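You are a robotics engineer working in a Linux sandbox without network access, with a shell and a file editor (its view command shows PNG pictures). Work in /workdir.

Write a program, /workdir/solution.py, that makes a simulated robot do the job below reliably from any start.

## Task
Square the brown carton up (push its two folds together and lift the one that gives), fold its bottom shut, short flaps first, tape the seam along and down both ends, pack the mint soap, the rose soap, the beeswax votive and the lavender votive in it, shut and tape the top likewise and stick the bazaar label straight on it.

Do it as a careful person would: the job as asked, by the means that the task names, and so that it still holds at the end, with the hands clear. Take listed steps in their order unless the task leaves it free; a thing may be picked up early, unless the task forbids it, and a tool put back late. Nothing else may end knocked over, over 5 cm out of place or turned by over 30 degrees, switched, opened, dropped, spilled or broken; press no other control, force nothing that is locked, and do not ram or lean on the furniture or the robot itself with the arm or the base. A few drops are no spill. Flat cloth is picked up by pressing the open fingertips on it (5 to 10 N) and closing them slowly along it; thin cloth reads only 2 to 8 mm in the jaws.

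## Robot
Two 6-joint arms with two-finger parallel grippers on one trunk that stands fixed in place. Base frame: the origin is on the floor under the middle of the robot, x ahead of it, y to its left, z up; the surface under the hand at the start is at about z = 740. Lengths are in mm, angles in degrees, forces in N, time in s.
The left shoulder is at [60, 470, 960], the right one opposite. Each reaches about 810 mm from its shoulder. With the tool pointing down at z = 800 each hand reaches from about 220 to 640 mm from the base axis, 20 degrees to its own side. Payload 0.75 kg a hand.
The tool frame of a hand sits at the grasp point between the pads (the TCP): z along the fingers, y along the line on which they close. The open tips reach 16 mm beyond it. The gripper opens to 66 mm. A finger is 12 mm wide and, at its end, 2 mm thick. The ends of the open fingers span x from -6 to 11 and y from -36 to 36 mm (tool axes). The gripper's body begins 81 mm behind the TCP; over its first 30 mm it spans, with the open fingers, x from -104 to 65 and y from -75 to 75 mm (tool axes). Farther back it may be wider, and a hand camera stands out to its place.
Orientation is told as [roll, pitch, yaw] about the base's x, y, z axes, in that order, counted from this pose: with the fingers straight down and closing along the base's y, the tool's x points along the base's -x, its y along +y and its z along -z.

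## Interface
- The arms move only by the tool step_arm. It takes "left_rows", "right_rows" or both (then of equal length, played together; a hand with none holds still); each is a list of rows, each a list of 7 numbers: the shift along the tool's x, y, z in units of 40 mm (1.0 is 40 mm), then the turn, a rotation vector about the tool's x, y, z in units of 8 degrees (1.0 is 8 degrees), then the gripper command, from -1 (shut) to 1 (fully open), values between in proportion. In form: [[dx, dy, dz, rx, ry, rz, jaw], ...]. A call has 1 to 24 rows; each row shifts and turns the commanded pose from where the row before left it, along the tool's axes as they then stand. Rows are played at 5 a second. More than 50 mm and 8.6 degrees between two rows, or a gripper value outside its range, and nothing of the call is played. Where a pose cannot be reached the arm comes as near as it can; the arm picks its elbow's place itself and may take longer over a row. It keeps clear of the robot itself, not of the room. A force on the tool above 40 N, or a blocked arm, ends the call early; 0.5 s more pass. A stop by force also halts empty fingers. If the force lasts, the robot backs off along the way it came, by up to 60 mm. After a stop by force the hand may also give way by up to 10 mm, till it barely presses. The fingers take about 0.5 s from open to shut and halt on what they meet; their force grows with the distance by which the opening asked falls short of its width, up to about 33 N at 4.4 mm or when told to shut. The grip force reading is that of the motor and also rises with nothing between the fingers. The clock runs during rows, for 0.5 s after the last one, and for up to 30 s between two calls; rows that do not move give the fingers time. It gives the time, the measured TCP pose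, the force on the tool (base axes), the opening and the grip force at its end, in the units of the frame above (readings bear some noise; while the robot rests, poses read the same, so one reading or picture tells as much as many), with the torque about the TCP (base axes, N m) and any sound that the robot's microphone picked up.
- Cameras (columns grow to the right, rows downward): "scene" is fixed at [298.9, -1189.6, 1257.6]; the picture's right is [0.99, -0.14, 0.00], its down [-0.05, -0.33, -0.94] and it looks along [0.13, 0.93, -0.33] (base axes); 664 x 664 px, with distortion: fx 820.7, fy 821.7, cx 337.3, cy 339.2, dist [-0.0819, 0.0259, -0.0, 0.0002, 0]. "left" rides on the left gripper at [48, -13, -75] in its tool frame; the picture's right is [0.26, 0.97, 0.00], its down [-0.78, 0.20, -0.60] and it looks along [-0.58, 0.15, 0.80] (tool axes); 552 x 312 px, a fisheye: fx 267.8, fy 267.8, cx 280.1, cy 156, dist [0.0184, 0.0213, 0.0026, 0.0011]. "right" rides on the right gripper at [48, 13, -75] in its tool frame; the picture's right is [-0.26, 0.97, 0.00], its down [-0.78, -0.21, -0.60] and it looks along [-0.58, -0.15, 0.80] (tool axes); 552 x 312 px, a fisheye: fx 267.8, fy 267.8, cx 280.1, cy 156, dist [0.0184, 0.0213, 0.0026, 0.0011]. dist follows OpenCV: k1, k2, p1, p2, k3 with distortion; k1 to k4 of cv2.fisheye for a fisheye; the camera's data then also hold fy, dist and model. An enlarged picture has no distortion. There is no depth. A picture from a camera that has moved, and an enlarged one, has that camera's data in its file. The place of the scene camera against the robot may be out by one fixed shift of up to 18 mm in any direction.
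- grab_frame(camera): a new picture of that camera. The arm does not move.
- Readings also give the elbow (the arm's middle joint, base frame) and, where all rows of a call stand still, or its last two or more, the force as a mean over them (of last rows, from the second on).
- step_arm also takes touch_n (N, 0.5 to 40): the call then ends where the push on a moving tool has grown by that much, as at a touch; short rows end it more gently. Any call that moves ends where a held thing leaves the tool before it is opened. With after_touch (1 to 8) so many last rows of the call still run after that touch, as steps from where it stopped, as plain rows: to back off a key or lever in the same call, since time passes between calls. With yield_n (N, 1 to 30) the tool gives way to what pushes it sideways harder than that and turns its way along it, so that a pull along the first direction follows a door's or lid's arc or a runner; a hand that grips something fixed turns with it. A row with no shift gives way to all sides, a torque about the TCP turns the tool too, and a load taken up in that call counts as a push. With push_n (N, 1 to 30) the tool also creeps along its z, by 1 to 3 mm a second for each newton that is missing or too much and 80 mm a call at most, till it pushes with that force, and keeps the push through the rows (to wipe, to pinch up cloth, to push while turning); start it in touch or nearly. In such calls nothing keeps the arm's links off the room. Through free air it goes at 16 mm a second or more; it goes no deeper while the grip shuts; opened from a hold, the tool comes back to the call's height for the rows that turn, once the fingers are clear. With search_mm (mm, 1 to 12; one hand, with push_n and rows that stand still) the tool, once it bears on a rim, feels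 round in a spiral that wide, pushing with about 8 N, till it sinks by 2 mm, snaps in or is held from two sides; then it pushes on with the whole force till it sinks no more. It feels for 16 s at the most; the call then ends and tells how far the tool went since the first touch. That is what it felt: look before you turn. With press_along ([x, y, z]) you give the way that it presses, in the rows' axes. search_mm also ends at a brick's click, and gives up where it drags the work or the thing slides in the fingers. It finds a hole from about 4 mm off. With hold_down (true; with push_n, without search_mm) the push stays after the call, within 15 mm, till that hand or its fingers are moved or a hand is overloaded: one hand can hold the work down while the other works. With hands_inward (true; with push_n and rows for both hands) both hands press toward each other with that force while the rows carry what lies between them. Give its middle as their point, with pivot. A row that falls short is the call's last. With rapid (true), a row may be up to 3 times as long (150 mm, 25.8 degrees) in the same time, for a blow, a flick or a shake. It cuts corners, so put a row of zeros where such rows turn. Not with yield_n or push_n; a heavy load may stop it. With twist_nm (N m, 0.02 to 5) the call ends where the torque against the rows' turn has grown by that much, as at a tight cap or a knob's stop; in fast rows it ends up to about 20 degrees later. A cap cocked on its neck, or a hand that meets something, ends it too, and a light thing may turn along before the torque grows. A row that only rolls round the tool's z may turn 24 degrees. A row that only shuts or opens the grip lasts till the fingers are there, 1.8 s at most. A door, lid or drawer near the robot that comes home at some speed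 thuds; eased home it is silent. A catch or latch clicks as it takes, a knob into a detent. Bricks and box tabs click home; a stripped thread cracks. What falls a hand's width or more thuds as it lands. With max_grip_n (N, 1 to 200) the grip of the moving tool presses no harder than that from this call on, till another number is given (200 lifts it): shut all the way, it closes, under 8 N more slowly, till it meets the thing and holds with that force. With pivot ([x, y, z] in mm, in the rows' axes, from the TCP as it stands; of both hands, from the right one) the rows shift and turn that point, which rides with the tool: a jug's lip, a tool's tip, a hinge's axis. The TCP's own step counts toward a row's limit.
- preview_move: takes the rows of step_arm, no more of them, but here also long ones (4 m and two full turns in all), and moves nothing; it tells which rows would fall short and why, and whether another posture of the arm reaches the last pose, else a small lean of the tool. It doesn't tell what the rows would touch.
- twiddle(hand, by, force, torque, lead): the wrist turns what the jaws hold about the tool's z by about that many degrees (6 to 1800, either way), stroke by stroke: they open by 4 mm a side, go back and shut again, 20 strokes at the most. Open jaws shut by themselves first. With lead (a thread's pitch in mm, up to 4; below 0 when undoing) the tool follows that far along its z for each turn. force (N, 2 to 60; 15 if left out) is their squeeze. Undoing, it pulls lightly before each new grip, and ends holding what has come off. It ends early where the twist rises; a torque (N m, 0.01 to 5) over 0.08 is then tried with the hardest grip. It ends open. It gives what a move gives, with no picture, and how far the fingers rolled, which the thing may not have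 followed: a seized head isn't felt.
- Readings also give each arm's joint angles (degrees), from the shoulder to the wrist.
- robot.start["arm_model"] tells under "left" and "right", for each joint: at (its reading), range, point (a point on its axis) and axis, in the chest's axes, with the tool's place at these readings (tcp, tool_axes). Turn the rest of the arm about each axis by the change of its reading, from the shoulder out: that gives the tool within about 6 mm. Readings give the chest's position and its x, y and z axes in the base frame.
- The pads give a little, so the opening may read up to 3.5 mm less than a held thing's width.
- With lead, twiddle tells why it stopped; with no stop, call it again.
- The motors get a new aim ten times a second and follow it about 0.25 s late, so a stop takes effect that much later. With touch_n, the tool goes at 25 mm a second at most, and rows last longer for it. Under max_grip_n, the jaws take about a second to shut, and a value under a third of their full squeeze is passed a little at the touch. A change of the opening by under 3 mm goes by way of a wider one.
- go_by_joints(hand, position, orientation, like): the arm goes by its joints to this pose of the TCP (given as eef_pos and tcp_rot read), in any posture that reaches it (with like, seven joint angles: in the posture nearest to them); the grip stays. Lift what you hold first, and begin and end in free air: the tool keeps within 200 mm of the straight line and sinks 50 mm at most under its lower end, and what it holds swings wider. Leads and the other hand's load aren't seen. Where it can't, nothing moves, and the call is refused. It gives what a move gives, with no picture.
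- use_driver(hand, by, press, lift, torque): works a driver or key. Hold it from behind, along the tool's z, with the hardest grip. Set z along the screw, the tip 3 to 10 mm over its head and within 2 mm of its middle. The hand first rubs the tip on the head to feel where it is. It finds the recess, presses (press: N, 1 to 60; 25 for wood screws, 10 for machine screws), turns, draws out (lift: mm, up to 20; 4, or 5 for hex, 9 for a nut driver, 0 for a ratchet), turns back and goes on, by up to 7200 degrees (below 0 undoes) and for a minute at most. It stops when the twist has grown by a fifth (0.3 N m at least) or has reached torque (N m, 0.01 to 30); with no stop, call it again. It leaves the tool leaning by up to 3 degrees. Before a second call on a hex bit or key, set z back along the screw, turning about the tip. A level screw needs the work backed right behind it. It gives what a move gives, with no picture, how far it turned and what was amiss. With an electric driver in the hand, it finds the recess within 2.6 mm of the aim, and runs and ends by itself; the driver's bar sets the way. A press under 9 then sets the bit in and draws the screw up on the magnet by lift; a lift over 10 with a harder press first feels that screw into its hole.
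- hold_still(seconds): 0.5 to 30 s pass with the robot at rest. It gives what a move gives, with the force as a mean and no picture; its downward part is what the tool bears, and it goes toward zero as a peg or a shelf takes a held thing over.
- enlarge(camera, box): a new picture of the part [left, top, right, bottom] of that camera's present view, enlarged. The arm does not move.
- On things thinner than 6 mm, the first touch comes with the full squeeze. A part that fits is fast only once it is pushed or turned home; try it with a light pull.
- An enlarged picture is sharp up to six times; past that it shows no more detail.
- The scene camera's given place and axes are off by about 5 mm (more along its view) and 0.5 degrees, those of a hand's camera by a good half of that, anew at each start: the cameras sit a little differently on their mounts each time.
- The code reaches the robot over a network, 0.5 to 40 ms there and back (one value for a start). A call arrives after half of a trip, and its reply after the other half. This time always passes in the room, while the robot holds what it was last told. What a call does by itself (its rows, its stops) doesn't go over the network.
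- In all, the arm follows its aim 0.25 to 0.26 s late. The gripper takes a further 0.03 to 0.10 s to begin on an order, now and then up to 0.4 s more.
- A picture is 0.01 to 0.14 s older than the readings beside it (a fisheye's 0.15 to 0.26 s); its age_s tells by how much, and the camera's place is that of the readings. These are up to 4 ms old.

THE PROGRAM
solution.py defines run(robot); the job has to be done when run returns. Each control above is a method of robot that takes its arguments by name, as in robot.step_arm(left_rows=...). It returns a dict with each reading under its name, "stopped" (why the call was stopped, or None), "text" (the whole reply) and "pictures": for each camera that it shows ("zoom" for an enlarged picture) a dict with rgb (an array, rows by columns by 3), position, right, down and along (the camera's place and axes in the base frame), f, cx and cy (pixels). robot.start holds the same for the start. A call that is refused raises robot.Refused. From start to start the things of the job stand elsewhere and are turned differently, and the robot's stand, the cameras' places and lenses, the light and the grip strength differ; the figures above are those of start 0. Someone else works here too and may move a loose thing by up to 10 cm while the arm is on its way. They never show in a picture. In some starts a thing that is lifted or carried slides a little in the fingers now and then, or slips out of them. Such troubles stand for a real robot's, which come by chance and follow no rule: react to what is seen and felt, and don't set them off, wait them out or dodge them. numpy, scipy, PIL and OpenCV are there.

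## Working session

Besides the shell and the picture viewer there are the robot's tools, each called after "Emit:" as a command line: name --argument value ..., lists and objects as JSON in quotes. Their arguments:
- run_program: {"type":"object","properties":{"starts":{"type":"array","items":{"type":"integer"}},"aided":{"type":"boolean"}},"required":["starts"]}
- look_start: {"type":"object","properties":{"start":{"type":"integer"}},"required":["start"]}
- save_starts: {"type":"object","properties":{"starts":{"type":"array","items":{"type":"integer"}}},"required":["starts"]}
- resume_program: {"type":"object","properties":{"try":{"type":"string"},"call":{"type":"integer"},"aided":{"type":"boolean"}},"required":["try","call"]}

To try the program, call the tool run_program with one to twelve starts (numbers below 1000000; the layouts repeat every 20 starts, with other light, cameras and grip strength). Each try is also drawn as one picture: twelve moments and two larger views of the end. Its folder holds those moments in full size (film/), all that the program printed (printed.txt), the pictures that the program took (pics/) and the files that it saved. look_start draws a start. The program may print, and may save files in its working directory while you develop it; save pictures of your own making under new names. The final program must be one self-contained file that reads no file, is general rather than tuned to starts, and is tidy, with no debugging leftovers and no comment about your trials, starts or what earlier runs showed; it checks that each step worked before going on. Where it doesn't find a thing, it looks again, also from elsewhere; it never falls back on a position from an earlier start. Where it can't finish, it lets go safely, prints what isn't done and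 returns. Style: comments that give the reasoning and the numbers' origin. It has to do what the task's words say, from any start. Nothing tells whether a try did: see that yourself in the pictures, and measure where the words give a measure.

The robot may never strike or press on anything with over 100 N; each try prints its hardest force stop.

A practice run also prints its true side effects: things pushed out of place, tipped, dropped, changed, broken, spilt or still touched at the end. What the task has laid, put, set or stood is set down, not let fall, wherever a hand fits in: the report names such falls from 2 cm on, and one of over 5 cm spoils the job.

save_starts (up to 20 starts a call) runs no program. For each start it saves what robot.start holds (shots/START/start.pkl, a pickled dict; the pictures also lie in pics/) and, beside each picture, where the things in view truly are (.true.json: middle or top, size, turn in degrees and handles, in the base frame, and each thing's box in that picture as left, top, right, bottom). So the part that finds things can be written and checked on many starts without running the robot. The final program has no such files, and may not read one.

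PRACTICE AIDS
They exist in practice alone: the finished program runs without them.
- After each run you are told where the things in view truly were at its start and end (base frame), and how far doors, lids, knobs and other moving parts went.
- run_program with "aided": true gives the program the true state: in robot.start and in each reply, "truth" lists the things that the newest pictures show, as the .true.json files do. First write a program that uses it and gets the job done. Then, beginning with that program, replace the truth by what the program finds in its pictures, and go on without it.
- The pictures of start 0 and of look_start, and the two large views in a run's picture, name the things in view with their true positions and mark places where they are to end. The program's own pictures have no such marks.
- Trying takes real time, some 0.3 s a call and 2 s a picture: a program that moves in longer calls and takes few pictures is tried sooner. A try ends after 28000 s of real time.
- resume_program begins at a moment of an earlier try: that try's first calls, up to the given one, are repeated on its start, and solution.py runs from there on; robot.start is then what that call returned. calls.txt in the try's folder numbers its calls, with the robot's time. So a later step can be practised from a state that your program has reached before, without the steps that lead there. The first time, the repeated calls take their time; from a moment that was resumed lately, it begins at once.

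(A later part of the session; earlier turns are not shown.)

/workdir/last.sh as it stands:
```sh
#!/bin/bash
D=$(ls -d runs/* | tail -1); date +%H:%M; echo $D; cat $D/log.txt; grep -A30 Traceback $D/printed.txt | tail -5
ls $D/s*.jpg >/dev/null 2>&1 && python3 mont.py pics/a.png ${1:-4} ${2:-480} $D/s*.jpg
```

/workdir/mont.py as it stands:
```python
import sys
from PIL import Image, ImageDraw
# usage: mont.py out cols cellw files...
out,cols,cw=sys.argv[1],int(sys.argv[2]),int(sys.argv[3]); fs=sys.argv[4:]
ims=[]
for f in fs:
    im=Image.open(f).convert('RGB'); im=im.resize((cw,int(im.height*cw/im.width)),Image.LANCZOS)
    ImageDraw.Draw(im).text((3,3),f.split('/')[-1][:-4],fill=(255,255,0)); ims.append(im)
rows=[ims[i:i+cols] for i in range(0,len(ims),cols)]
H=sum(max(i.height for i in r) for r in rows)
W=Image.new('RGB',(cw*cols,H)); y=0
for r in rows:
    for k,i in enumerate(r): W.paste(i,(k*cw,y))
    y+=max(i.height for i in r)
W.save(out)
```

```bash
cd /workdir; ./last.sh 5 380
```

```text
17:56
runs/012_start0
[3] 0 l p=[487.5  23.5 753. ] e=[ 3.7  5.8 -0.1] F=[-16.4  17.8  14.3] o=39.0 q=[ 38  60  57  37  51 -81]
[3] 0 r p=[ 447.4 -356.4  757.5] e=[ 2.9 -8.1 -0.5] F=[-11.5  -9.9  13.5] o=66.1 q=[ 10  30 112  24  35 -93]
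[4]  bbf=0 btf=0 bw=178 lbf=0 ltf=0 lw=2 rbf=-0 rtf=-0 rw=2 
[5] 1 l p=[491.9  23.  752.9] e=[ 8.8 11.2 -0.2] F=[-13.6  18.   13.7] o=40.1 q=[ 37  61  56  37  52 -80]
[5] 1 r p=[ 449.7 -356.5  757.5] e=[  4.1 -16.2  -0.5] F=[-13.2 -14.1  16.9] o=66.1 q=[ 10  30 112  24  35 -92]
[6]  bbf=0 btf=0 bw=178 lbf=0 ltf=0 lw=2 rbf=-0 rtf=-0 rw=2 
[7] 2 l p=[499.8  24.1 753.4] e=[17.5 18.3  0.3] F=[-12.3  17.6  13.1] o=40.2 q=[ 37  62  54  36  52 -79]
[7] 2 r p=[ 452.6 -355.5  757.5] e=[  6.  -23.1  -0.5] F=[-13.  -16.5  16.7] o=66.1 q=[ 10  31 111  24  35 -91]
[8]  bbf=0 btf=0 bw=178 lbf=0 ltf=0 lw=2 rbf=-0 rtf=-0 rw=2 
[9] 3 l p=[505.3  24.8 753.2] e=[23.8 24.9  0.1] F=[-13.3  21.9  13.6] o=40.3 q=[ 37  62  53  35  52 -78]
[9] 3 r p=[ 455.8 -354.4  757.4] e=[  8.2 -29.9  -0.6] F=[-13.7 -18.8  15.8] o=66.1 q=[ 10  31 110  23  36 -90]
[10]  bbf=0 btf=0 bw=178 lbf=0 ltf=0 lw=2 rbf=-0 rtf=-0 rw=2 
[12] 4 l p=[512.   25.2 753.2] e=[31.3 31.3  0.1] F=[-13.4  23.6  14.4] o=40.3 q=[ 36  63  50  34  53 -77]
[12] 4 r p=[ 457.6 -353.5  757.4] e=[  8.9 -37.   -0.6] F=[-13.3 -23.   15.4] o=66.1 q=[ 10  31 110  22  36 -89]
[13]  bbf=0 btf=0 bw=178 lbf=0 ltf=0 lw=2 rbf=-0 rtf=-0 rw=2 
[14] 5 l p=[518.1  26.4 753.5] e=[38.1 38.4  0.4] F=[-13.2  26.1  15. ] o=40.2 q=[ 36  64  49  34  53 -77]
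[14] 5 r p=[ 460.5 -352.5  757.2] e=[ 10.8 -43.9  -0.8] F=[-15.6 -25.9  20.1] o=66.1 q=[ 10  32 109  22  36 -88]
[15]  bbf=0 btf=0 bw=178 lbf=0 ltf=0 lw=2 rbf=-0 rtf=-0 rw=2 
  [16] STOP stopped in row 2 (right hand): the arm was blocked (hand on something outsi [524.6  27.8 754. ] [ 463.5 -350.5  757.4]
[16] 6 l p=[524.6  27.8 754. ] e=[0. 0. 0.] F=[10.7 -7.9  1.2] o=40.2 q=[ 36  65  47  33  54 -76]
[16] 6 r p=[ 463.5 -350.5  757.4] e=[0. 0. 0.] F=[-2.7 -0.8  1.1] o=66.1 q=[ 11  32 108  22  36 -86]
[17]  bbf=0 btf=0 bw=178 lbf=0 ltf=0 lw=2 rbf=-0 rtf=-0 rw=2 
[18] 7 l p=[527.9  26.9 754.7] e=[4.1 5.1 0.7] F=[-14.2  12.7   5.8] o=40.2 q=[ 36  65  46  32  54 -75]
[18] 7 r p=[ 466.2 -350.3  757.6] e=[ 1.7 -7.7  0.2] F=[-10.9  -6.    8.7] o=66.1 q=[ 11  32 108  21  36 -86]
[19]  bbf=0 btf=0 bw=178 lbf=0 ltf=0 lw=2 rbf=-0 rtf=-0 rw=2 
[20] 8 l p=[531.6  26.  754.9] e=[ 8.5 10.1  0.9] F=[-15.3  15.6   7. ] o=40.3 q=[ 36  66  44  32  54 -74]
[20] 8 r p=[ 466.4 -350.6  757.4] e=[  0.8 -16.    0. ] F=[-13.8  -9.6  12.8] o=66.1 q=[ 11  32 108  21  36 -85]
[21]  bbf=0 btf=0 bw=178 lbf=0 ltf=0 lw=2 rbf=-0 rtf=-0 rw=2 
[24] 0 l p=[533.   27.  755.4] e=[ 9.9 11.1  1.4] F=[-14.3  14.4   5.7] o=40.3 q=[ 36  66  44  32  54 -74]
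[24] 0 r p=[ 467.7 -349.7  758.5] e=[  2.1 -15.1  -3.9] F=[ 1.5 -6.  -6. ] o=66.1 q=[ 11  32 107  20  37 -84]
[25]  bbf=0 btf=0 bw=178 lbf=0 ltf=0 lw=2 rbf=-0 rtf=-0 rw=2 
[26] 1 l p=[533.2  27.1 755.4] e=[10.1 11.2  1.4] F=[-13.   13.5   6.2] o=40.3 q=[ 36  66  44  32  54 -74]
[26] 1 r p=[ 467.6 -349.2  762.4] e=[  2.  -14.6  -5. ] F=[ 0.5 -4.9 -7.5] o=66.1 q=[ 11  32 107  20  38 -84]
[27]  bbf=0 btf=0 bw=178 lbf=0 ltf=0 lw=2 rbf=-0 rtf=-0 rw=2 
[28] 2 l p=[533.3  27.2 755.4] e=[10.2 11.3  1.4] F=[-11.9  14.3   5.7] o=40.3 q=[ 36  66  44  32  54 -74]
[28] 2 r p=[ 467.6 -349.   767.9] e=[  2.  -14.4  -4.5] F=[ 0.5 -5.7 -6.8] o=66.1 q=[ 11  31 107  20  38 -83]
[29]  bbf=0 btf=0 bw=178 lbf=0 ltf=0 lw=2 rbf=-0 rtf=-0 rw=2 
```

View /workdir/pics/a.png

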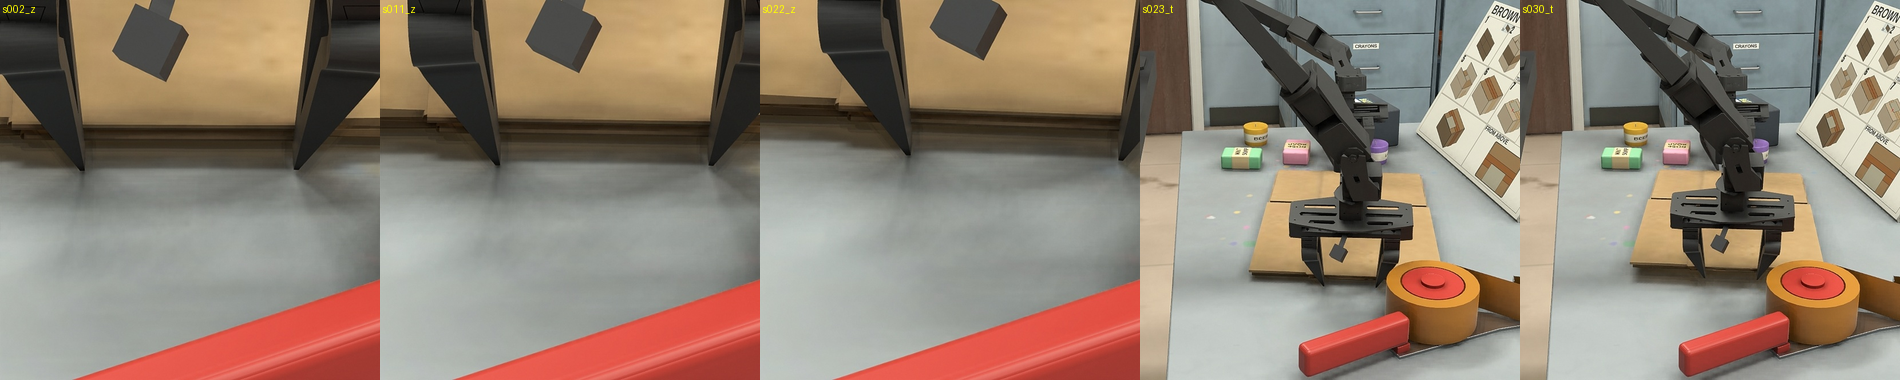

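```bash
cd /workdir && ls && cat src/kin.py src/cam.py
```

```text
__pycache__
an.py
exp.py
last.sh
mk.sh
mont.py
pics
runs
shots
solution.py
src
start0
import math
import re
import numpy as np
import cv2
from scipy.spatial.transform import Rotation as Rot

X, Y, Z = np.eye(3)
DOWN = np.diag([-1.0, 1.0, -1.0])      # the tool's axes at roll = pitch = yaw = 0
SIDE = {"left": 1.0, "right": -1.0}


def vec(*a):
    return np.array(a, float)


def unit(v):
    v = np.asarray(v, float)
    return v / np.linalg.norm(v)


def turn(axis, deg):
    return Rot.from_rotvec(unit(axis) * math.radians(deg)).as_matrix()


def rotvec(R):
    return np.degrees(Rot.from_matrix(R).as_rotvec())


def from_rotvec(v):
    return Rot.from_rotvec(np.radians(v)).as_matrix()


def from_rpy(rpy):
    return Rot.from_euler("xyz", rpy, degrees=True).as_matrix() @ DOWN


def to_rpy(R):
    return Rot.from_matrix(R @ DOWN).as_euler("xyz", degrees=True)


def heading(deg):
    return vec(math.cos(math.radians(deg)), math.sin(math.radians(deg)), 0)


def azimuth(v):
    return math.degrees(math.atan2(v[1], v[0]))


def wrap(deg, period=360.0):
    return (deg + period / 2) % period - period / 2


def aim(az, lean, roll=0.0):
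    """Tool axes with the fingers leaning from straight down toward azimuth az, then rolled."""
    return turn(Z, az) @ turn(Y, -lean) @ DOWN @ turn(Z, roll)


def axes(z, y):
    """Tool axes from the fingers' direction and, as near as can be, the closing line."""
    z = unit(z)
    y = unit(y - z * np.dot(y, z))
    return np.column_stack([np.cross(y, z), y, z])


# Link lengths and joint ranges as arm_model gives them.
UPPER, UPPER_BEND, FORE, HAND = math.hypot(60, 300), math.degrees(math.atan2(60, 300)), 300.0, 199.8
Q_LOW, Q_HIGH = vec(-175, -104, 2, -175, -105, -175), vec(175, 70, 178, 175, 126, 175)


def shoulder(hand):
    return vec(60, 470 * SIDE[hand], 960)


def links(hand, q):
    """Points on, and directions of, the six joint axes; and the tool's pose."""
    s = -SIDE[hand]
    R1 = turn(Z, s * q[0])
    R2 = R1 @ turn(Y, q[1])
    elbow = shoulder(hand) + R2 @ vec(60, 0, 300)
    R3 = R2 @ turn(Y, q[2] - 90)
    wrist = elbow + R3 @ X * FORE
    R4 = R3 @ turn(X, s * q[3])
    R5 = R4 @ turn(Y, q[4])
    R = R5 @ turn(X, s * q[5]) @ turn(Y, -90) @ DOWN
    points = np.array([shoulder(hand), shoulder(hand), elbow, wrist, wrist, wrist])
    dirs = np.array([s * Z, R1 @ Y, R1 @ Y, s * R3 @ X, R4 @ Y, s * R5 @ X])
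    return points, dirs, wrist + R[:, 2] * HAND, R


def postures(hand, p, R):
    """Joint angles (elbow up, both ways of the wrist) for a tool pose; none if out of reach."""
    s = -SIDE[hand]
    w = p - R[:, 2] * HAND - shoulder(hand)
    d = np.linalg.norm(w)
    if not 60 < d < UPPER + FORE:
        return []
    rise = math.degrees(math.atan2(w[2], math.hypot(w[0], w[1])))
    at_shoulder = math.degrees(math.acos((UPPER ** 2 + d * d - FORE ** 2) / (2 * UPPER * d)))
    at_elbow = math.degrees(math.acos((UPPER ** 2 + FORE ** 2 - d * d) / (2 * UPPER * FORE)))
    q1, q2, q3 = azimuth(w), 90 - rise - at_shoulder - UPPER_BEND, 180 - at_elbow + UPPER_BEND
    M = (turn(Z, q1) @ turn(Y, q2 + q3 - 90)).T @ R @ DOWN @ turn(Y, 90)
    b = math.degrees(math.acos(np.clip(M[0, 0], -1, 1)))
    a, c = math.degrees(math.atan2(M[1, 0], -M[2, 0])), math.degrees(math.atan2(M[0, 1], M[0, 2]))
    return [vec(s * q1, q2, q3, s * a, b, s * c),
            vec(s * q1, q2, q3, s * wrap(a + 180), -b, s * wrap(c + 180))]


class View:
    """A picture with its camera: turns points of the base frame into pixels and pixels into rays."""

    def __init__(self, pic):
        self.rgb = np.ascontiguousarray(pic["rgb"])
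        self.p = np.array(pic["position"], float)
        u, _, vt = np.linalg.svd(np.column_stack([pic["right"], pic["down"], pic["along"]]))
        self.R = u @ vt
        self.f = vec(pic["f"], pic.get("fy") or pic["f"])
        self.c = vec(pic["cx"], pic["cy"])
        self.model = pic.get("model")
        self.k = np.array(pic["dist"], float) if self.model else np.zeros(5)

    def _bend(self, a):
        k, a2 = self.k, a * a
        if self.model == "fisheye":
            return a * (1 + a2 * (k[0] + a2 * (k[1] + a2 * (k[2] + a2 * k[3]))))
        return a * (1 + a2 * (k[0] + a2 * (k[1] + a2 * k[4])))

    def pixels(self, points):
        c = (np.asarray(points, float) - self.p) @ self.R
        r = np.maximum(np.hypot(c[..., 0], c[..., 1]), 1e-9)
        if self.model == "fisheye":
            a = np.minimum(np.arctan2(r, c[..., 2]), 1.5)
        else:
            a = np.minimum(r / np.maximum(c[..., 2], 1e-6), 1.2 if self.model else 50)
        return c[..., :2] * (self._bend(a) / r)[..., None] * self.f + self.c

    def rays(self, pixels):
        m = (np.asarray(pixels, float) - self.c) / self.f
        r = np.maximum(np.hypot(m[..., 0], m[..., 1]), 1e-9)
        a = r.copy()
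        for _ in range(8):
            a -= (self._bend(a) - r) * 1e-4 / (self._bend(a + 1e-4) - self._bend(a))
        if self.model != "fisheye":
            a = np.arctan(a)
        return np.concatenate([m * (np.sin(a) / r)[..., None], np.cos(a)[..., None]], -1) @ self.R.T

    def on_level(self, pixels, z):
        d = self.rays(pixels)
        return self.p + d * ((z - self.p[2]) / np.minimum(d[..., 2], -1e-3))[..., None]
```

```bash
cd /workdir && cat src/mot.py src/dev.py && cat mk.sh last.sh && ls src runs
```

```text
class Trouble(Exception):
    """A step that cannot go on; the message tells what was seen or felt."""


# Half the dead band of each joint in degrees: how far friction lets it trail its command.
DEAD_BAND = vec(0.14, 0.62, 0.4, 0.2, 0.22, 0.2)
SAG = vec(0, -0.8, -0.42, 0, 0, 0)      # and what the arm's own weight adds to that
ROW_MM, ROW_DEG = 36.0, 6.2          # a row's limits (50 mm, 8.6 degrees), less room for that lead
OPEN, SHUT = 66.0, 0.0


def nearest_posture(hand, p, R, q):
    found = [a for a in postures(hand, p, R) if np.all(a > Q_LOW + 1) and np.all(a < Q_HIGH - 1)]
    return min(found, key=lambda a: np.abs(a - q).sum()) if found else None


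class Arm:
    """What one arm was last told: the wanted pose, and the command that leads it by the friction."""

    def __init__(self, hand, reply):
        self.hand = hand
        self.bias = SAG.copy()
        self.jaw = min(OPEN, reply[hand + "_opening"])
        self.read(reply)
        self.restart(*self.neutral())

    def neutral(self):
        """The command that would hold the tool where it stands."""
        q = nearest_posture(self.hand, self.at, self.axes, self.joints)
        return links(self.hand, (self.joints if q is None else q) + self.bias)[2:]

    def read(self, reply):
        h = self.hand
        self.at, self.axes = np.array(reply[h + "_eef_pos"], float), from_rpy(reply[h + "_tcp_rot"])
        self.joints = np.delete(np.array(reply[h + "_joint angles"], float), 2)
        self.force = np.array(reply.get(h + "_mean force", reply[h + "_wrist_force"]), float)
        self.opening = reply[h + "_opening"]

    def restart(self, p, R):
        """The command is known to be this pose; what is wanted is where the tool stands."""
        self.sent = (np.array(p, float), R)
        self.p, self.R, self.q = self.at.copy(), self.axes.copy(), self.joints.copy()
        q = nearest_posture(self.hand, *self.sent, self.joints)
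        self.lead = np.zeros(6) if q is None else np.clip((q - self.joints - self.bias) / DEAD_BAND, -1, 1)

    def plan(self, way, speed, spin):
        """Straight legs through the waypoints (p, R, jaw), each of which may be None, as rows."""
        p0, R0, jaw, rows = self.p, self.R, self.jaw, []
        for w in way:
            p, R, j = (*w, None, None)[:3]
            p, R = p0 if p is None else np.array(p, float), R0 if R is None else R
            jaw = jaw if j is None else j
            v = rotvec(R0.T @ R)
            n = max(1, math.ceil(np.linalg.norm(p - p0) / min(ROW_MM, speed / 5) - 1e-6),
                    math.ceil(np.linalg.norm(v) / min(ROW_DEG, spin / 5) - 1e-6))
            rows += [(p0 + (p - p0) * k / n, R0 @ from_rotvec(v * k / n), jaw) for k in range(1, n + 1)]
            p0, R0 = p, R
        return rows

    def commands(self, rows):
        """Each wanted pose with the command for it, or Trouble where the arm cannot follow."""
        q0, lead, out = self.q, self.lead, []
        for p, R, jaw in rows:
            q = nearest_posture(self.hand, p, R, q0)
            if q is None or np.abs(q - q0).max() > 45:
                raise Trouble(f"the {self.hand} arm cannot reach {np.round(p)} that way")
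            lead = np.clip(lead + (q - q0) / 0.12, -1, 1)
            out.append(dict(p=p, R=R, q=q, jaw=jaw, lead=lead,
                            sent=links(self.hand, q + self.bias + lead * DEAD_BAND)[2:]))
            q0 = q
        return out

    def rows(self, steps):
        (p0, R0), out = self.sent, []
        for s in steps:
            p, R = s["sent"]
            shift, spin = R0.T @ (p - p0), rotvec(R0.T @ R)
            shift *= min(1, 49.5 / max(np.linalg.norm(shift), 1e-9))
            spin *= min(1, 8.5 / max(np.linalg.norm(spin), 1e-9))
            p0, R0 = s["sent"] = p0 + R0 @ shift, R0 @ from_rotvec(spin)
            out.append([float(a) for a in (*shift / 40, *spin / 8, np.clip(s["jaw"] / 33 - 1, -1, 1))])
        return out

    def played(self, steps, stop):
        last = steps[-1]
        if not stop:
            self.p, self.R, self.q, self.lead, self.sent = (last[k] for k in ("p", "R", "q", "lead", "sent"))
            self.jaw = last["jaw"]
            return
        row = re.search(r"row (\d+)", stop)
        k = min(int(row.group(1)), len(steps)) - 1 if row else len(steps) - 1
        self.jaw = steps[k]["jaw"]
        if "measured one" in stop:
            return self.restart(*self.neutral())
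        (p0, R0), (p1, R1) = self.sent if k == 0 else steps[k - 1]["sent"], steps[k]["sent"]
        d = p1 - p0
        t = np.dot(self.neutral()[0] - p0, d) / np.dot(d, d) if np.dot(d, d) > 0.01 else 1.0
        self.restart(p0 + d * t, R0 @ from_rotvec(rotvec(R0.T @ R1) * np.clip(t, 0, 1)))


class Body:
    """The robot's calls, with both arms' poses kept in the base frame."""

    def __init__(self, robot):
        self.robot = robot
        self.arms = {h: Arm(h, robot.start) for h in SIDE}
        self.left, self.right = self.arms["left"], self.arms["right"]

    def call(self, name, **arguments):
        reply = getattr(self.robot, name)(**arguments)
        if "left_eef_pos" in reply:
            for arm in self.arms.values():
                arm.read(reply)
        return reply

    def play(self, rows, **options):
        """Plays wanted poses, row by row, for one hand or both. Returns why it stopped, if it did."""
        n = max(map(len, rows.values()))
        steps = {h: self.arms[h].commands(r + r[-1:] * (n - len(r))) for h, r in rows.items()}
        for i in range(0, n, 24):
            part = {h: s[i:i + 24] for h, s in steps.items()}
            lists = {h + "_rows": self.arms[h].rows(s) for h, s in part.items()}
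            stop = self.call("step_arm", **lists, **options)["stopped"]
            for h, s in part.items():
                self.arms[h].played(s, stop)
            if stop:
                return stop
        return None

    def move(self, hand, *way, speed=150.0, spin=31.0, **options):
        return self.play({hand: self.arms[hand].plan(way, speed, spin)}, **options)

    def move_both(self, left, right, speed=150.0, spin=31.0, **options):
        return self.play({"left": self.left.plan(left, speed, spin),
                          "right": self.right.plan(right, speed, spin)}, **options)

    def swing(self, hand, p, R, like=None):
        """Goes by the joints, which also makes the command known exactly."""
        arm = self.arms[hand]
        q = nearest_posture(hand, np.array(p, float), R, arm.q if like is None else like)
        if q is None:
            raise Trouble(f"the {hand} arm cannot reach {np.round(p)}")
        stop = self.call("go_by_joints", hand=hand, position=[float(a) for a in p],
                         orientation=[float(a) for a in to_rpy(R)],
                         like=[float(a) for a in np.insert(q, 2, 0)])["stopped"]
        if stop:
            arm.restart(*arm.neutral())
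        else:
            arm.restart(p, R)
            arm.p, arm.R, arm.q = np.array(p, float), R, q
        return stop

    def settle(self, *hands, within=1.5):
        """In free air: takes out what is left between the wanted pose and the readings."""
        for _ in range(3):
            rows = {}
            for arm in (self.arms[h] for h in hands):
                if np.linalg.norm(arm.p - arm.at) > within:
                    error = arm.q - arm.joints
                    off = np.abs(error) > 0.12
                    # Only a joint that was pulled the right way and fell short shows a lasting load.
                    arm.bias += np.where(off & (arm.lead * error > 0), np.clip(error, -1, 1), 0)
                    arm.lead = np.where(off, np.sign(error), arm.lead)
                    rows[arm.hand] = [(arm.p, arm.R, arm.jaw)]
            if not rows:
                return
            self.play(rows)

    def feel(self, ways, reach, step=3.0, lag=3.5):
        """Steps each hand along its way till it is held up; returns the hands that were.

        Friction makes the force reading jump by 10 N in free air, so a touch is told by the tool
        falling behind its command instead. A hand that touches is left pressing by about lag mm.
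        """
        going, held, free = dict(ways), set(), {h: [] for h in ways}
        for _ in range(math.ceil(reach / step)):
            before = {h: self.arms[h].at.copy() for h in going}
            if self.play({h: [(self.arms[h].p + d * step, self.arms[h].R, self.arms[h].jaw)]
                          for h, d in going.items()}):
                return held | set(going)
            for h, d in list(going.items()):
                arm = self.arms[h]
                behind = np.dot(arm.p - arm.at, d)
                if np.dot(arm.at - before[h], d) > 0.45 * step:
                    free[h].append(behind)
                elif behind > lag + np.median(free[h][-3:] or [2.0]):
                    held.add(h)
                    del going[h]
            if not going:
                break
        return held

    def look(self, camera="scene", box=None):
        if box is None:
            return View(self.call("grab_frame", camera=camera)["pictures"][camera])
        return View(self.call("enlarge", camera=camera, box=[int(a) for a in box])["pictures"]["zoom"])


import pickle
np.set_printoptions(suppress=True, linewidth=200, precision=1)
LOG = open('log.txt', 'w')
def log(*a): print(*a, file=LOG, flush=True)
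class Dev(Body):
    def __init__(s, robot):
        s.n = 0; s.truth = {}; s.r = robot.start; s.fresh=set()
        for t in robot.start.get('truth') or []: s.truth[t['name']] = t
        s.scene = View(robot.start['pictures']['scene']) if 'scene' in robot.start.get('pictures', {}) else None
        super().__init__(robot)
    def call(s, name, **k):
        s.n += 1
        r = super().call(name, **k)
        if 'left_eef_pos' in r: s.r = r
        if r.get('pictures'): s.fresh=set(t['name'] for t in r.get('truth') or [])
        for t in r.get('truth') or []: s.truth[t['name']] = t
        if r.get('stopped'): log(f'  [{s.n}] STOP', r['stopped'][:75], s.left.at if 'left_rows' in k else '', s.right.at if 'right_rows' in k else '')
        for l in r['text'].split('\n'):
            if any(w in l for w in ('sound', 'heard', 'microphone', 'short')): log(f'  [{s.n}]', l[:200])
        return r
    def feel(s, ways, *a, **k):
        s.trace = {h: [] for h in ways}; s.ways = ways
        r = super().feel(ways, *a, **k)
        for h in ways: log(f'[{s.n}] feel', h, h in r, s.arms[h].at, 'lag', np.array(s.trace[h]), 'F', s.arms[h].force)
        s.trace = None
        return r
    trace = None
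    def play(s, rows, **k):
        r = super().play(rows, **k)
        if s.trace:
            for h in rows:
                if h in s.trace: s.trace[h].append(np.dot(s.arms[h].p - s.arms[h].at, s.ways[h]))
        return r
    def show(s, tag='', hands=SIDE):
        for h in hands:
            a = s.arms[h]
            log(f"[{s.n}] {tag} {h[0]} p={a.at} e={a.at - a.p} F={a.force} o={a.opening} q={a.joints.round(0).astype(int)}")
    def snap(s, name, centre=None, half=230, cam='scene'):
        if cam == 'scene' and centre is not None:
            if s.scene is None: s.scene = s.look()
            c = s.scene.pixels(centre); r = s.scene.f[0] * half / np.linalg.norm(s.scene.p - centre)
            r = min(r, 331); c = np.clip(c, r, 663 - r)
            v = s.look('scene', [c[0] - r, c[1] - r, c[0] + r, c[1] + r])
        else:
            v = s.look(cam)
        cv2.imwrite(f's{s.n:03d}_{name}.jpg', v.rgb[..., ::-1])
        return v
    def carton(s, tag=''):
        c = s.truth.get('brown carton')
        short = lambda n: ''.join(w[0] for w in n.split()[2:])
        log(f'[{s.n}] {tag}', ' '.join(f"{short(n)}={t['now']:.0f}" for n, t in sorted(s.truth.items()) if 'now' in t and n in s.fresh),
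            (c['centre'], c['yaw'], c['tilt']) if c and 'brown carton' in s.fresh else '')
#!/bin/bash
cat src/kin.py src/cam.py src/mot.py src/dev.py "$@" > solution.py; python3 -m py_compile solution.py && echo ok
#!/bin/bash
D=$(ls -d runs/* | tail -1); date +%H:%M; echo $D; cat $D/log.txt; grep -A30 Traceback $D/printed.txt | tail -5
ls $D/s*.jpg >/dev/null 2>&1 && python3 mont.py pics/a.png ${1:-4} ${2:-480} $D/s*.jpg
runs:
002_start0
003_start0
004_start0
005_start0
006_start0
007_start0
008_start2
008_start3
009_start0
010_start0
011_start0
012_start0

src:
cam.py
dev.py
dev0.py
kin.py
mot.py
```

View /workdir/start0/pics/000_scene.png

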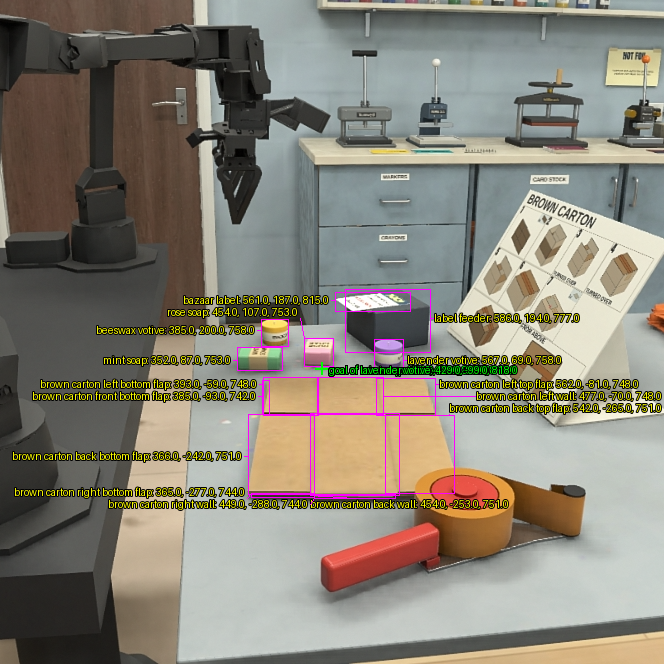

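```bash
cd /workdir && cat exp.py; cat runs/011_start0/log.txt | head -60; ls runs/011_start0; cat runs/012_start0/log.txt; python3 -c "
import json
d=json.load(open('shots/0/pics/000_scene.true.json'))
for t in (d if isinstance(d,list) else d['things'] if 'things' in d else d.values()): print(t)
"
```

```text
def run(robot):
    b=Dev(robot)
    az=-97.4; u=heading(az); w=vec(-u[1],u[0],0); F=vec(487,12,740)
    C=lambda a,bb,z: F+u*a+w*bb+Z*z
    mid=C(170,0,70)
    b.scene=b.look()
    b.snap('z',C(370,0,10),60)
    for k in range(9):
        b.move_both([(b.left.p+u*6,)],[(b.right.p-u*8,)],speed=20); b.show(k); b.look('right'); b.carton()
        if k in(3,8): b.snap('z',C(370,0,10),60)
    b.snap('t',mid,280)
    for k in range(3):
        b.move('right',(b.right.p+Z*5,),speed=20); b.show(k); b.look('right'); b.carton()
    b.snap('t',mid,280)
[11] feel left True [483.3  28.7 752.9] lag [-3.2 -2.5 -1.6 -3.2 -2.4 -2.   0.8  3.5] F [-13.4  12.   10.6]
[11] feel right True [ 435.5 -386.9  757.4] lag [ 0.3  0.  -0.1  0.  -0.6  0.1  2.9  5.9] F [-12.8  -3.3  25.4]
-0.5187290871267578 1.9451867793749216
[12]  l p=[484.   24.  753.2] e=[2.8 1.4 0.3] F=[-8.3  8.4  7.4] o=39.7 q=[ 38  59  59  38  50 -81]
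[12]  r p=[ 438.8 -374.4  758.9] e=[ 1.  -0.4  0. ] F=[-4.9 -0.7  3.9] o=66.1 q=[  7  29 115  26  36 -97]
[20] feel right True [ 443.2 -356.2  758.2] lag [0.  0.2 0.5 0.8 0.8 1.1 2.9 5.7] F [-5.8 -3.4  3.7]
[21]  btf=0 bw=178 ftf=0 lbf=0 ltf=0 lw=2 rbf=-0 rtf=-0 rw=2 
[22] 10 r p=[ 445.2 -356.   781.6] e=[ 1.1 -7.  -2.6] F=[-0.4 -3.2 -8. ] o=66.1 q=[ 10  27 112  23  39 -91]
[23]  btf=0 bw=178 ftf=0 lbf=0 ltf=0 lw=2 rbf=-0 rtf=-0 rw=2 
[24] 20 r p=[ 447.5 -353.8  804. ] e=[  2.5 -11.5  -2.5] F=[-1.8 -5.  -6.4] o=66.1 q=[ 10  24 112  21  42 -88]
[25]  btf=0 bw=178 ftf=0 lbf=0 ltf=0 lw=2 rbf=-0 rtf=-0 rw=2 
[26] 40 r p=[ 454.2 -339.9  837.1] e=[  5.8 -23.5  -2.5] F=[-0.6 -9.6 -5.2] o=66.1 q=[ 12  21 108  18  47 -82]
[27]  btf=0 bw=178 fbf=0 ftf=0 lbf=0 ltf=0 lw=2 rbf=-0 rtf=-0 rw=2 
[28] 60 r p=[ 467.4 -318.8  868. ] e=[ 13.9 -41.9  -2.1] F=[ -2.9 -16.7   0.1] o=66.1 q=[ 15  20 102  15  53 -76]
[29]  btf=0 bw=178 fbf=0 ftf=0 lbf=0 ltf=0 lw=2 rbf=-0 rtf=-0 rw=2 
  [30] STOP stopped in row 8 (right hand): the arm was blocked (hand on something outsi  [ 484.2 -303.8  882.6]
[30] 80 r p=[ 484.2 -303.8  882.6] e=[0. 0. 0.] F=[5.8 0.3 0.1] o=66.1 q=[ 17  22  96  12  56 -71]
[31]  btf=0 bw=178 fbf=0 ftf=0 lbf=0 ltf=0 lw=2 rbf=-0 rtf=-0 rw=2 
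  [32] STOP stopped in row 9 (right hand): the arm was blocked (hand on something outsi  [ 492.2 -296.3  889.6]
[32] 95 r p=[ 492.2 -296.3  889.6] e=[0. 0. 0.] F=[5.4 2.5 1. ] o=66.1 q=[ 19  22  94   7  57 -64]
[33]  bw=178 fbf=0 ftf=0 lbf=0 ltf=0 lw=2 rbf=-0 rtf=-0 rw=2 
  [34] STOP stopped in row 8 (right hand): the arm was blocked (hand on something outsi  [ 506.7 -295.4  888.2]
[34] 110 r p=[ 506.7 -295.4  888.2] e=[0. 0. 0.] F=[ 6.3  2.1 -0.6] o=66.1 q=[ 20  24  90   2  58 -59]
[35]  bw=178 ftf=-0 lbf=0 ltf=0 lw=2 rbf=-0 rtf=-0 rw=2 ([519.0, -43.0, 780.0], -94.0, 20)
[37]  bw=178 fbf=0 ftf=0 lbf=0 ltf=0 lw=2 rbf=0 rw=2 
[39]  bw=178 fbf=0 ftf=0 lbf=0 ltf=0 lw=2 rbf=0 rw=2 
calls.txt
film
film.png
log.txt
pics
printed.txt
s021_b.jpg
s023_t10.jpg
s027_t40.jpg
s029_t60.jpg
s031_t80.jpg
s035_t110.jpg
s037_rel.jpg
s039_rel5.jpg
solution.py
[3] 0 l p=[487.5  23.5 753. ] e=[ 3.7  5.8 -0.1] F=[-16.4  17.8  14.3] o=39.0 q=[ 38  60  57  37  51 -81]
[3] 0 r p=[ 447.4 -356.4  757.5] e=[ 2.9 -8.1 -0.5] F=[-11.5  -9.9  13.5] o=66.1 q=[ 10  30 112  24  35 -93]
[4]  bbf=0 btf=0 bw=178 lbf=0 ltf=0 lw=2 rbf=-0 rtf=-0 rw=2 
[5] 1 l p=[491.9  23.  752.9] e=[ 8.8 11.2 -0.2] F=[-13.6  18.   13.7] o=40.1 q=[ 37  61  56  37  52 -80]
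[5] 1 r p=[ 449.7 -356.5  757.5] e=[  4.1 -16.2  -0.5] F=[-13.2 -14.1  16.9] o=66.1 q=[ 10  30 112  24  35 -92]
[6]  bbf=0 btf=0 bw=178 lbf=0 ltf=0 lw=2 rbf=-0 rtf=-0 rw=2 
[7] 2 l p=[499.8  24.1 753.4] e=[17.5 18.3  0.3] F=[-12.3  17.6  13.1] o=40.2 q=[ 37  62  54  36  52 -79]
[7] 2 r p=[ 452.6 -355.5  757.5] e=[  6.  -23.1  -0.5] F=[-13.  -16.5  16.7] o=66.1 q=[ 10  31 111  24  35 -91]
[8]  bbf=0 btf=0 bw=178 lbf=0 ltf=0 lw=2 rbf=-0 rtf=-0 rw=2 
[9] 3 l p=[505.3  24.8 753.2] e=[23.8 24.9  0.1] F=[-13.3  21.9  13.6] o=40.3 q=[ 37  62  53  35  52 -78]
[9] 3 r p=[ 455.8 -354.4  757.4] e=[  8.2 -29.9  -0.6] F=[-13.7 -18.8  15.8] o=66.1 q=[ 10  31 110  23  36 -90]
[10]  bbf=0 btf=0 bw=178 lbf=0 ltf=0 lw=2 rbf=-0 rtf=-0 rw=2 
[12] 4 l p=[512.   25.2 753.2] e=[31.3 31.3  0.1] F=[-13.4  23.6  14.4] o=40.3 q=[ 36  63  50  34  53 -77]
[12] 4 r p=[ 457.6 -353.5  757.4] e=[  8.9 -37.   -0.6] F=[-13.3 -23.   15.4] o=66.1 q=[ 10  31 110  22  36 -89]
[13]  bbf=0 btf=0 bw=178 lbf=0 ltf=0 lw=2 rbf=-0 rtf=-0 rw=2 
[14] 5 l p=[518.1  26.4 753.5] e=[38.1 38.4  0.4] F=[-13.2  26.1  15. ] o=40.2 q=[ 36  64  49  34  53 -77]
[14] 5 r p=[ 460.5 -352.5  757.2] e=[ 10.8 -43.9  -0.8] F=[-15.6 -25.9  20.1] o=66.1 q=[ 10  32 109  22  36 -88]
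[15]  bbf=0 btf=0 bw=178 lbf=0 ltf=0 lw=2 rbf=-0 rtf=-0 rw=2 
  [16] STOP stopped in row 2 (right hand): the arm was blocked (hand on something outsi [524.6  27.8 754. ] [ 463.5 -350.5  757.4]
[16] 6 l p=[524.6  27.8 754. ] e=[0. 0. 0.] F=[10.7 -7.9  1.2] o=40.2 q=[ 36  65  47  33  54 -76]
[16] 6 r p=[ 463.5 -350.5  757.4] e=[0. 0. 0.] F=[-2.7 -0.8  1.1] o=66.1 q=[ 11  32 108  22  36 -86]
[17]  bbf=0 btf=0 bw=178 lbf=0 ltf=0 lw=2 rbf=-0 rtf=-0 rw=2 
[18] 7 l p=[527.9  26.9 754.7] e=[4.1 5.1 0.7] F=[-14.2  12.7   5.8] o=40.2 q=[ 36  65  46  32  54 -75]
[18] 7 r p=[ 466.2 -350.3  757.6] e=[ 1.7 -7.7  0.2] F=[-10.9  -6.    8.7] o=66.1 q=[ 11  32 108  21  36 -86]
[19]  bbf=0 btf=0 bw=178 lbf=0 ltf=0 lw=2 rbf=-0 rtf=-0 rw=2 
[20] 8 l p=[531.6  26.  754.9] e=[ 8.5 10.1  0.9] F=[-15.3  15.6   7. ] o=40.3 q=[ 36  66  44  32  54 -74]
[20] 8 r p=[ 466.4 -350.6  757.4] e=[  0.8 -16.    0. ] F=[-13.8  -9.6  12.8] o=66.1 q=[ 11  32 108  21  36 -85]
[21]  bbf=0 btf=0 bw=178 lbf=0 ltf=0 lw=2 rbf=-0 rtf=-0 rw=2 
[24] 0 l p=[533.   27.  755.4] e=[ 9.9 11.1  1.4] F=[-14.3  14.4   5.7] o=40.3 q=[ 36  66  44  32  54 -74]
[24] 0 r p=[ 467.7 -349.7  758.5] e=[  2.1 -15.1  -3.9] F=[ 1.5 -6.  -6. ] o=66.1 q=[ 11  32 107  20  37 -84]
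[25]  bbf=0 btf=0 bw=178 lbf=0 ltf=0 lw=2 rbf=-0 rtf=-0 rw=2 
[26] 1 l p=[533.2  27.1 755.4] e=[10.1 11.2  1.4] F=[-13.   13.5   6.2] o=40.3 q=[ 36  66  44  32  54 -74]
[26] 1 r p=[ 467.6 -349.2  762.4] e=[  2.  -14.6  -5. ] F=[ 0.5 -4.9 -7.5] o=66.1 q=[ 11  32 107  20  38 -84]
[27]  bbf=0 btf=0 bw=178 lbf=0 ltf=0 lw=2 rbf=-0 rtf=-0 rw=2 
[28] 2 l p=[533.3  27.2 755.4] e=[10.2 11.3  1.4] F=[-11.9  14.3   5.7] o=40.3 q=[ 36  66  44  32  54 -74]
[28] 2 r p=[ 467.6 -349.   767.9] e=[  2.  -14.4  -4.5] F=[ 0.5 -5.7 -6.8] o=66.1 q=[ 11  31 107  20  38 -83]
[29]  bbf=0 btf=0 bw=178 lbf=0 ltf=0 lw=2 rbf=-0 rtf=-0 rw=2 
{'name': 'mint soap', 'centre': [352.0, 87.0, 753.0], 'size': [46.0, 70.0, 26.0], 'yaw': 80.0, 'tilt': 0, 'foot_top_z': [740.0, 766.0], 'box': [237, 347, 282, 370]}
{'name': 'brown carton inside', 'top': [429.0, -99.0, 818.0], 'size': [208.0, 138.0], 'yaw': -97.0}
{'name': 'rose soap', 'centre': [454.0, 107.0, 753.0], 'size': [46.0, 70.0, 26.0], 'yaw': 168.0, 'tilt': 0, 'foot_top_z': [740.0, 766.0], 'box': [304, 338, 333, 366]}
{'name': 'beeswax votive', 'centre': [385.0, 200.0, 758.0], 'size': [48.0, 48.0, 36.0], 'yaw': 64.0, 'tilt': 0, 'foot_top_z': [740.0, 776.0], 'box': [261, 319, 288, 346]}
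{'name': 'lavender votive', 'centre': [567.0, 69.0, 758.0], 'size': [48.0, 48.0, 36.0], 'yaw': 111.0, 'tilt': 0, 'foot_top_z': [740.0, 776.0], 'box': [374, 339, 403, 369]}
{'name': 'bazaar label', 'centre': [561.0, 187.0, 815.0], 'size': [76.0, 114.0, 0.0], 'yaw': -75.0, 'tilt': 0, 'foot_top_z': [814.0, 816.0], 'box': [335, 292, 410, 311]}
{'name': 'brown carton back bottom flap', 'centre': [366.0, -242.0, 751.0], 'handles': [[331.0, -273.0, 751.0]], 'moves': 'turns', 'axis': [-0.13, -0.99, 0.0], 'pivot': [403.0, -247.0, 751.0], 'now': 0.0, 'shut_open': [90.0, 0.0], 'box': [248, 414, 314, 494]}
{'name': 'brown carton front bottom flap', 'centre': [385.0, -93.0, 742.0], 'handles': [[360.0, -54.0, 742.0]], 'moves': 'turns', 'axis': [0.13, 0.99, 0.0], 'pivot': [423.0, -98.0, 742.0], 'now': 0.0, 'shut_open': [90.0, 0.0], 'box': [262, 380, 269, 414]}
{'name': 'brown carton left bottom flap', 'centre': [393.0, -59.0, 748.0], 'handles': [[360.0, -79.0, 749.0]], 'moves': 'turns', 'axis': [-0.13, -0.99, 0.03], 'pivot': [431.0, -64.0, 748.0], 'now': 0.0, 'shut_open': [90.0, 0.0], 'box': [263, 377, 318, 415]}
{'name': 'brown carton right bottom flap', 'centre': [365.0, -277.0, 744.0], 'handles': [[338.0, -250.0, 744.0]], 'moves': 'turns', 'axis': [0.13, 0.99, -0.03], 'pivot': [403.0, -282.0, 744.0], 'now': -0.0, 'shut_open': [90.0, 0.0], 'box': [251, 493, 314, 497]}
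{'name': 'brown carton back wall', 'centre': [454.0, -253.0, 751.0], 'moves': 'turns', 'axis': [-0.99, 0.13, 0.0], 'pivot': [440.0, -362.0, 749.0], 'now': 178.0, 'shut_open': [90.0, 0.0], 'box': [310, 413, 399, 495]}
{'name': 'brown carton left wall', 'centre': [477.0, -70.0, 748.0], 'moves': 'turns', 'axis': [-0.99, 0.13, 0.0], 'pivot': [468.0, -144.0, 749.0], 'now': 2.0, 'shut_open': [90.0, 0.0], 'box': [317, 377, 383, 414]}
{'name': 'brown carton right wall', 'centre': [449.0, -288.0, 744.0], 'moves': 'turns', 'axis': [-0.99, 0.13, 0.0], 'pivot': [459.0, -214.0, 743.0], 'now': 2.0, 'shut_open': [90.0, 0.0], 'box': [314, 494, 395, 498]}
{'name': 'label feeder', 'centre': [586.0, 194.0, 777.0], 'size': [120.0, 118.0, 75.0], 'yaw': -75.0, 'tilt': 0, 'foot_top_z': [740.0, 815.0], 'box': [345, 289, 430, 352]}
{'name': 'brown carton back top flap', 'centre': [542.0, -265.0, 751.0], 'handles': [[571.0, -268.0, 751.0]], 'moves': 'turns', 'axis': [0.13, 0.99, 0.0], 'pivot': [504.0, -260.0, 751.0], 'now': 0.0, 'shut_open': [90.0, 0.0], 'box': [385, 415, 454, 493]}
{'name': 'brown carton left top flap', 'centre': [562.0, -81.0, 748.0], 'handles': [[591.0, -84.0, 748.0]], 'moves': 'turns', 'axis': [0.13, 0.99, -0.03], 'pivot': [524.0, -76.0, 748.0], 'now': 0.0, 'shut_open': [90.0, 0.0], 'box': [376, 378, 435, 415]}
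```

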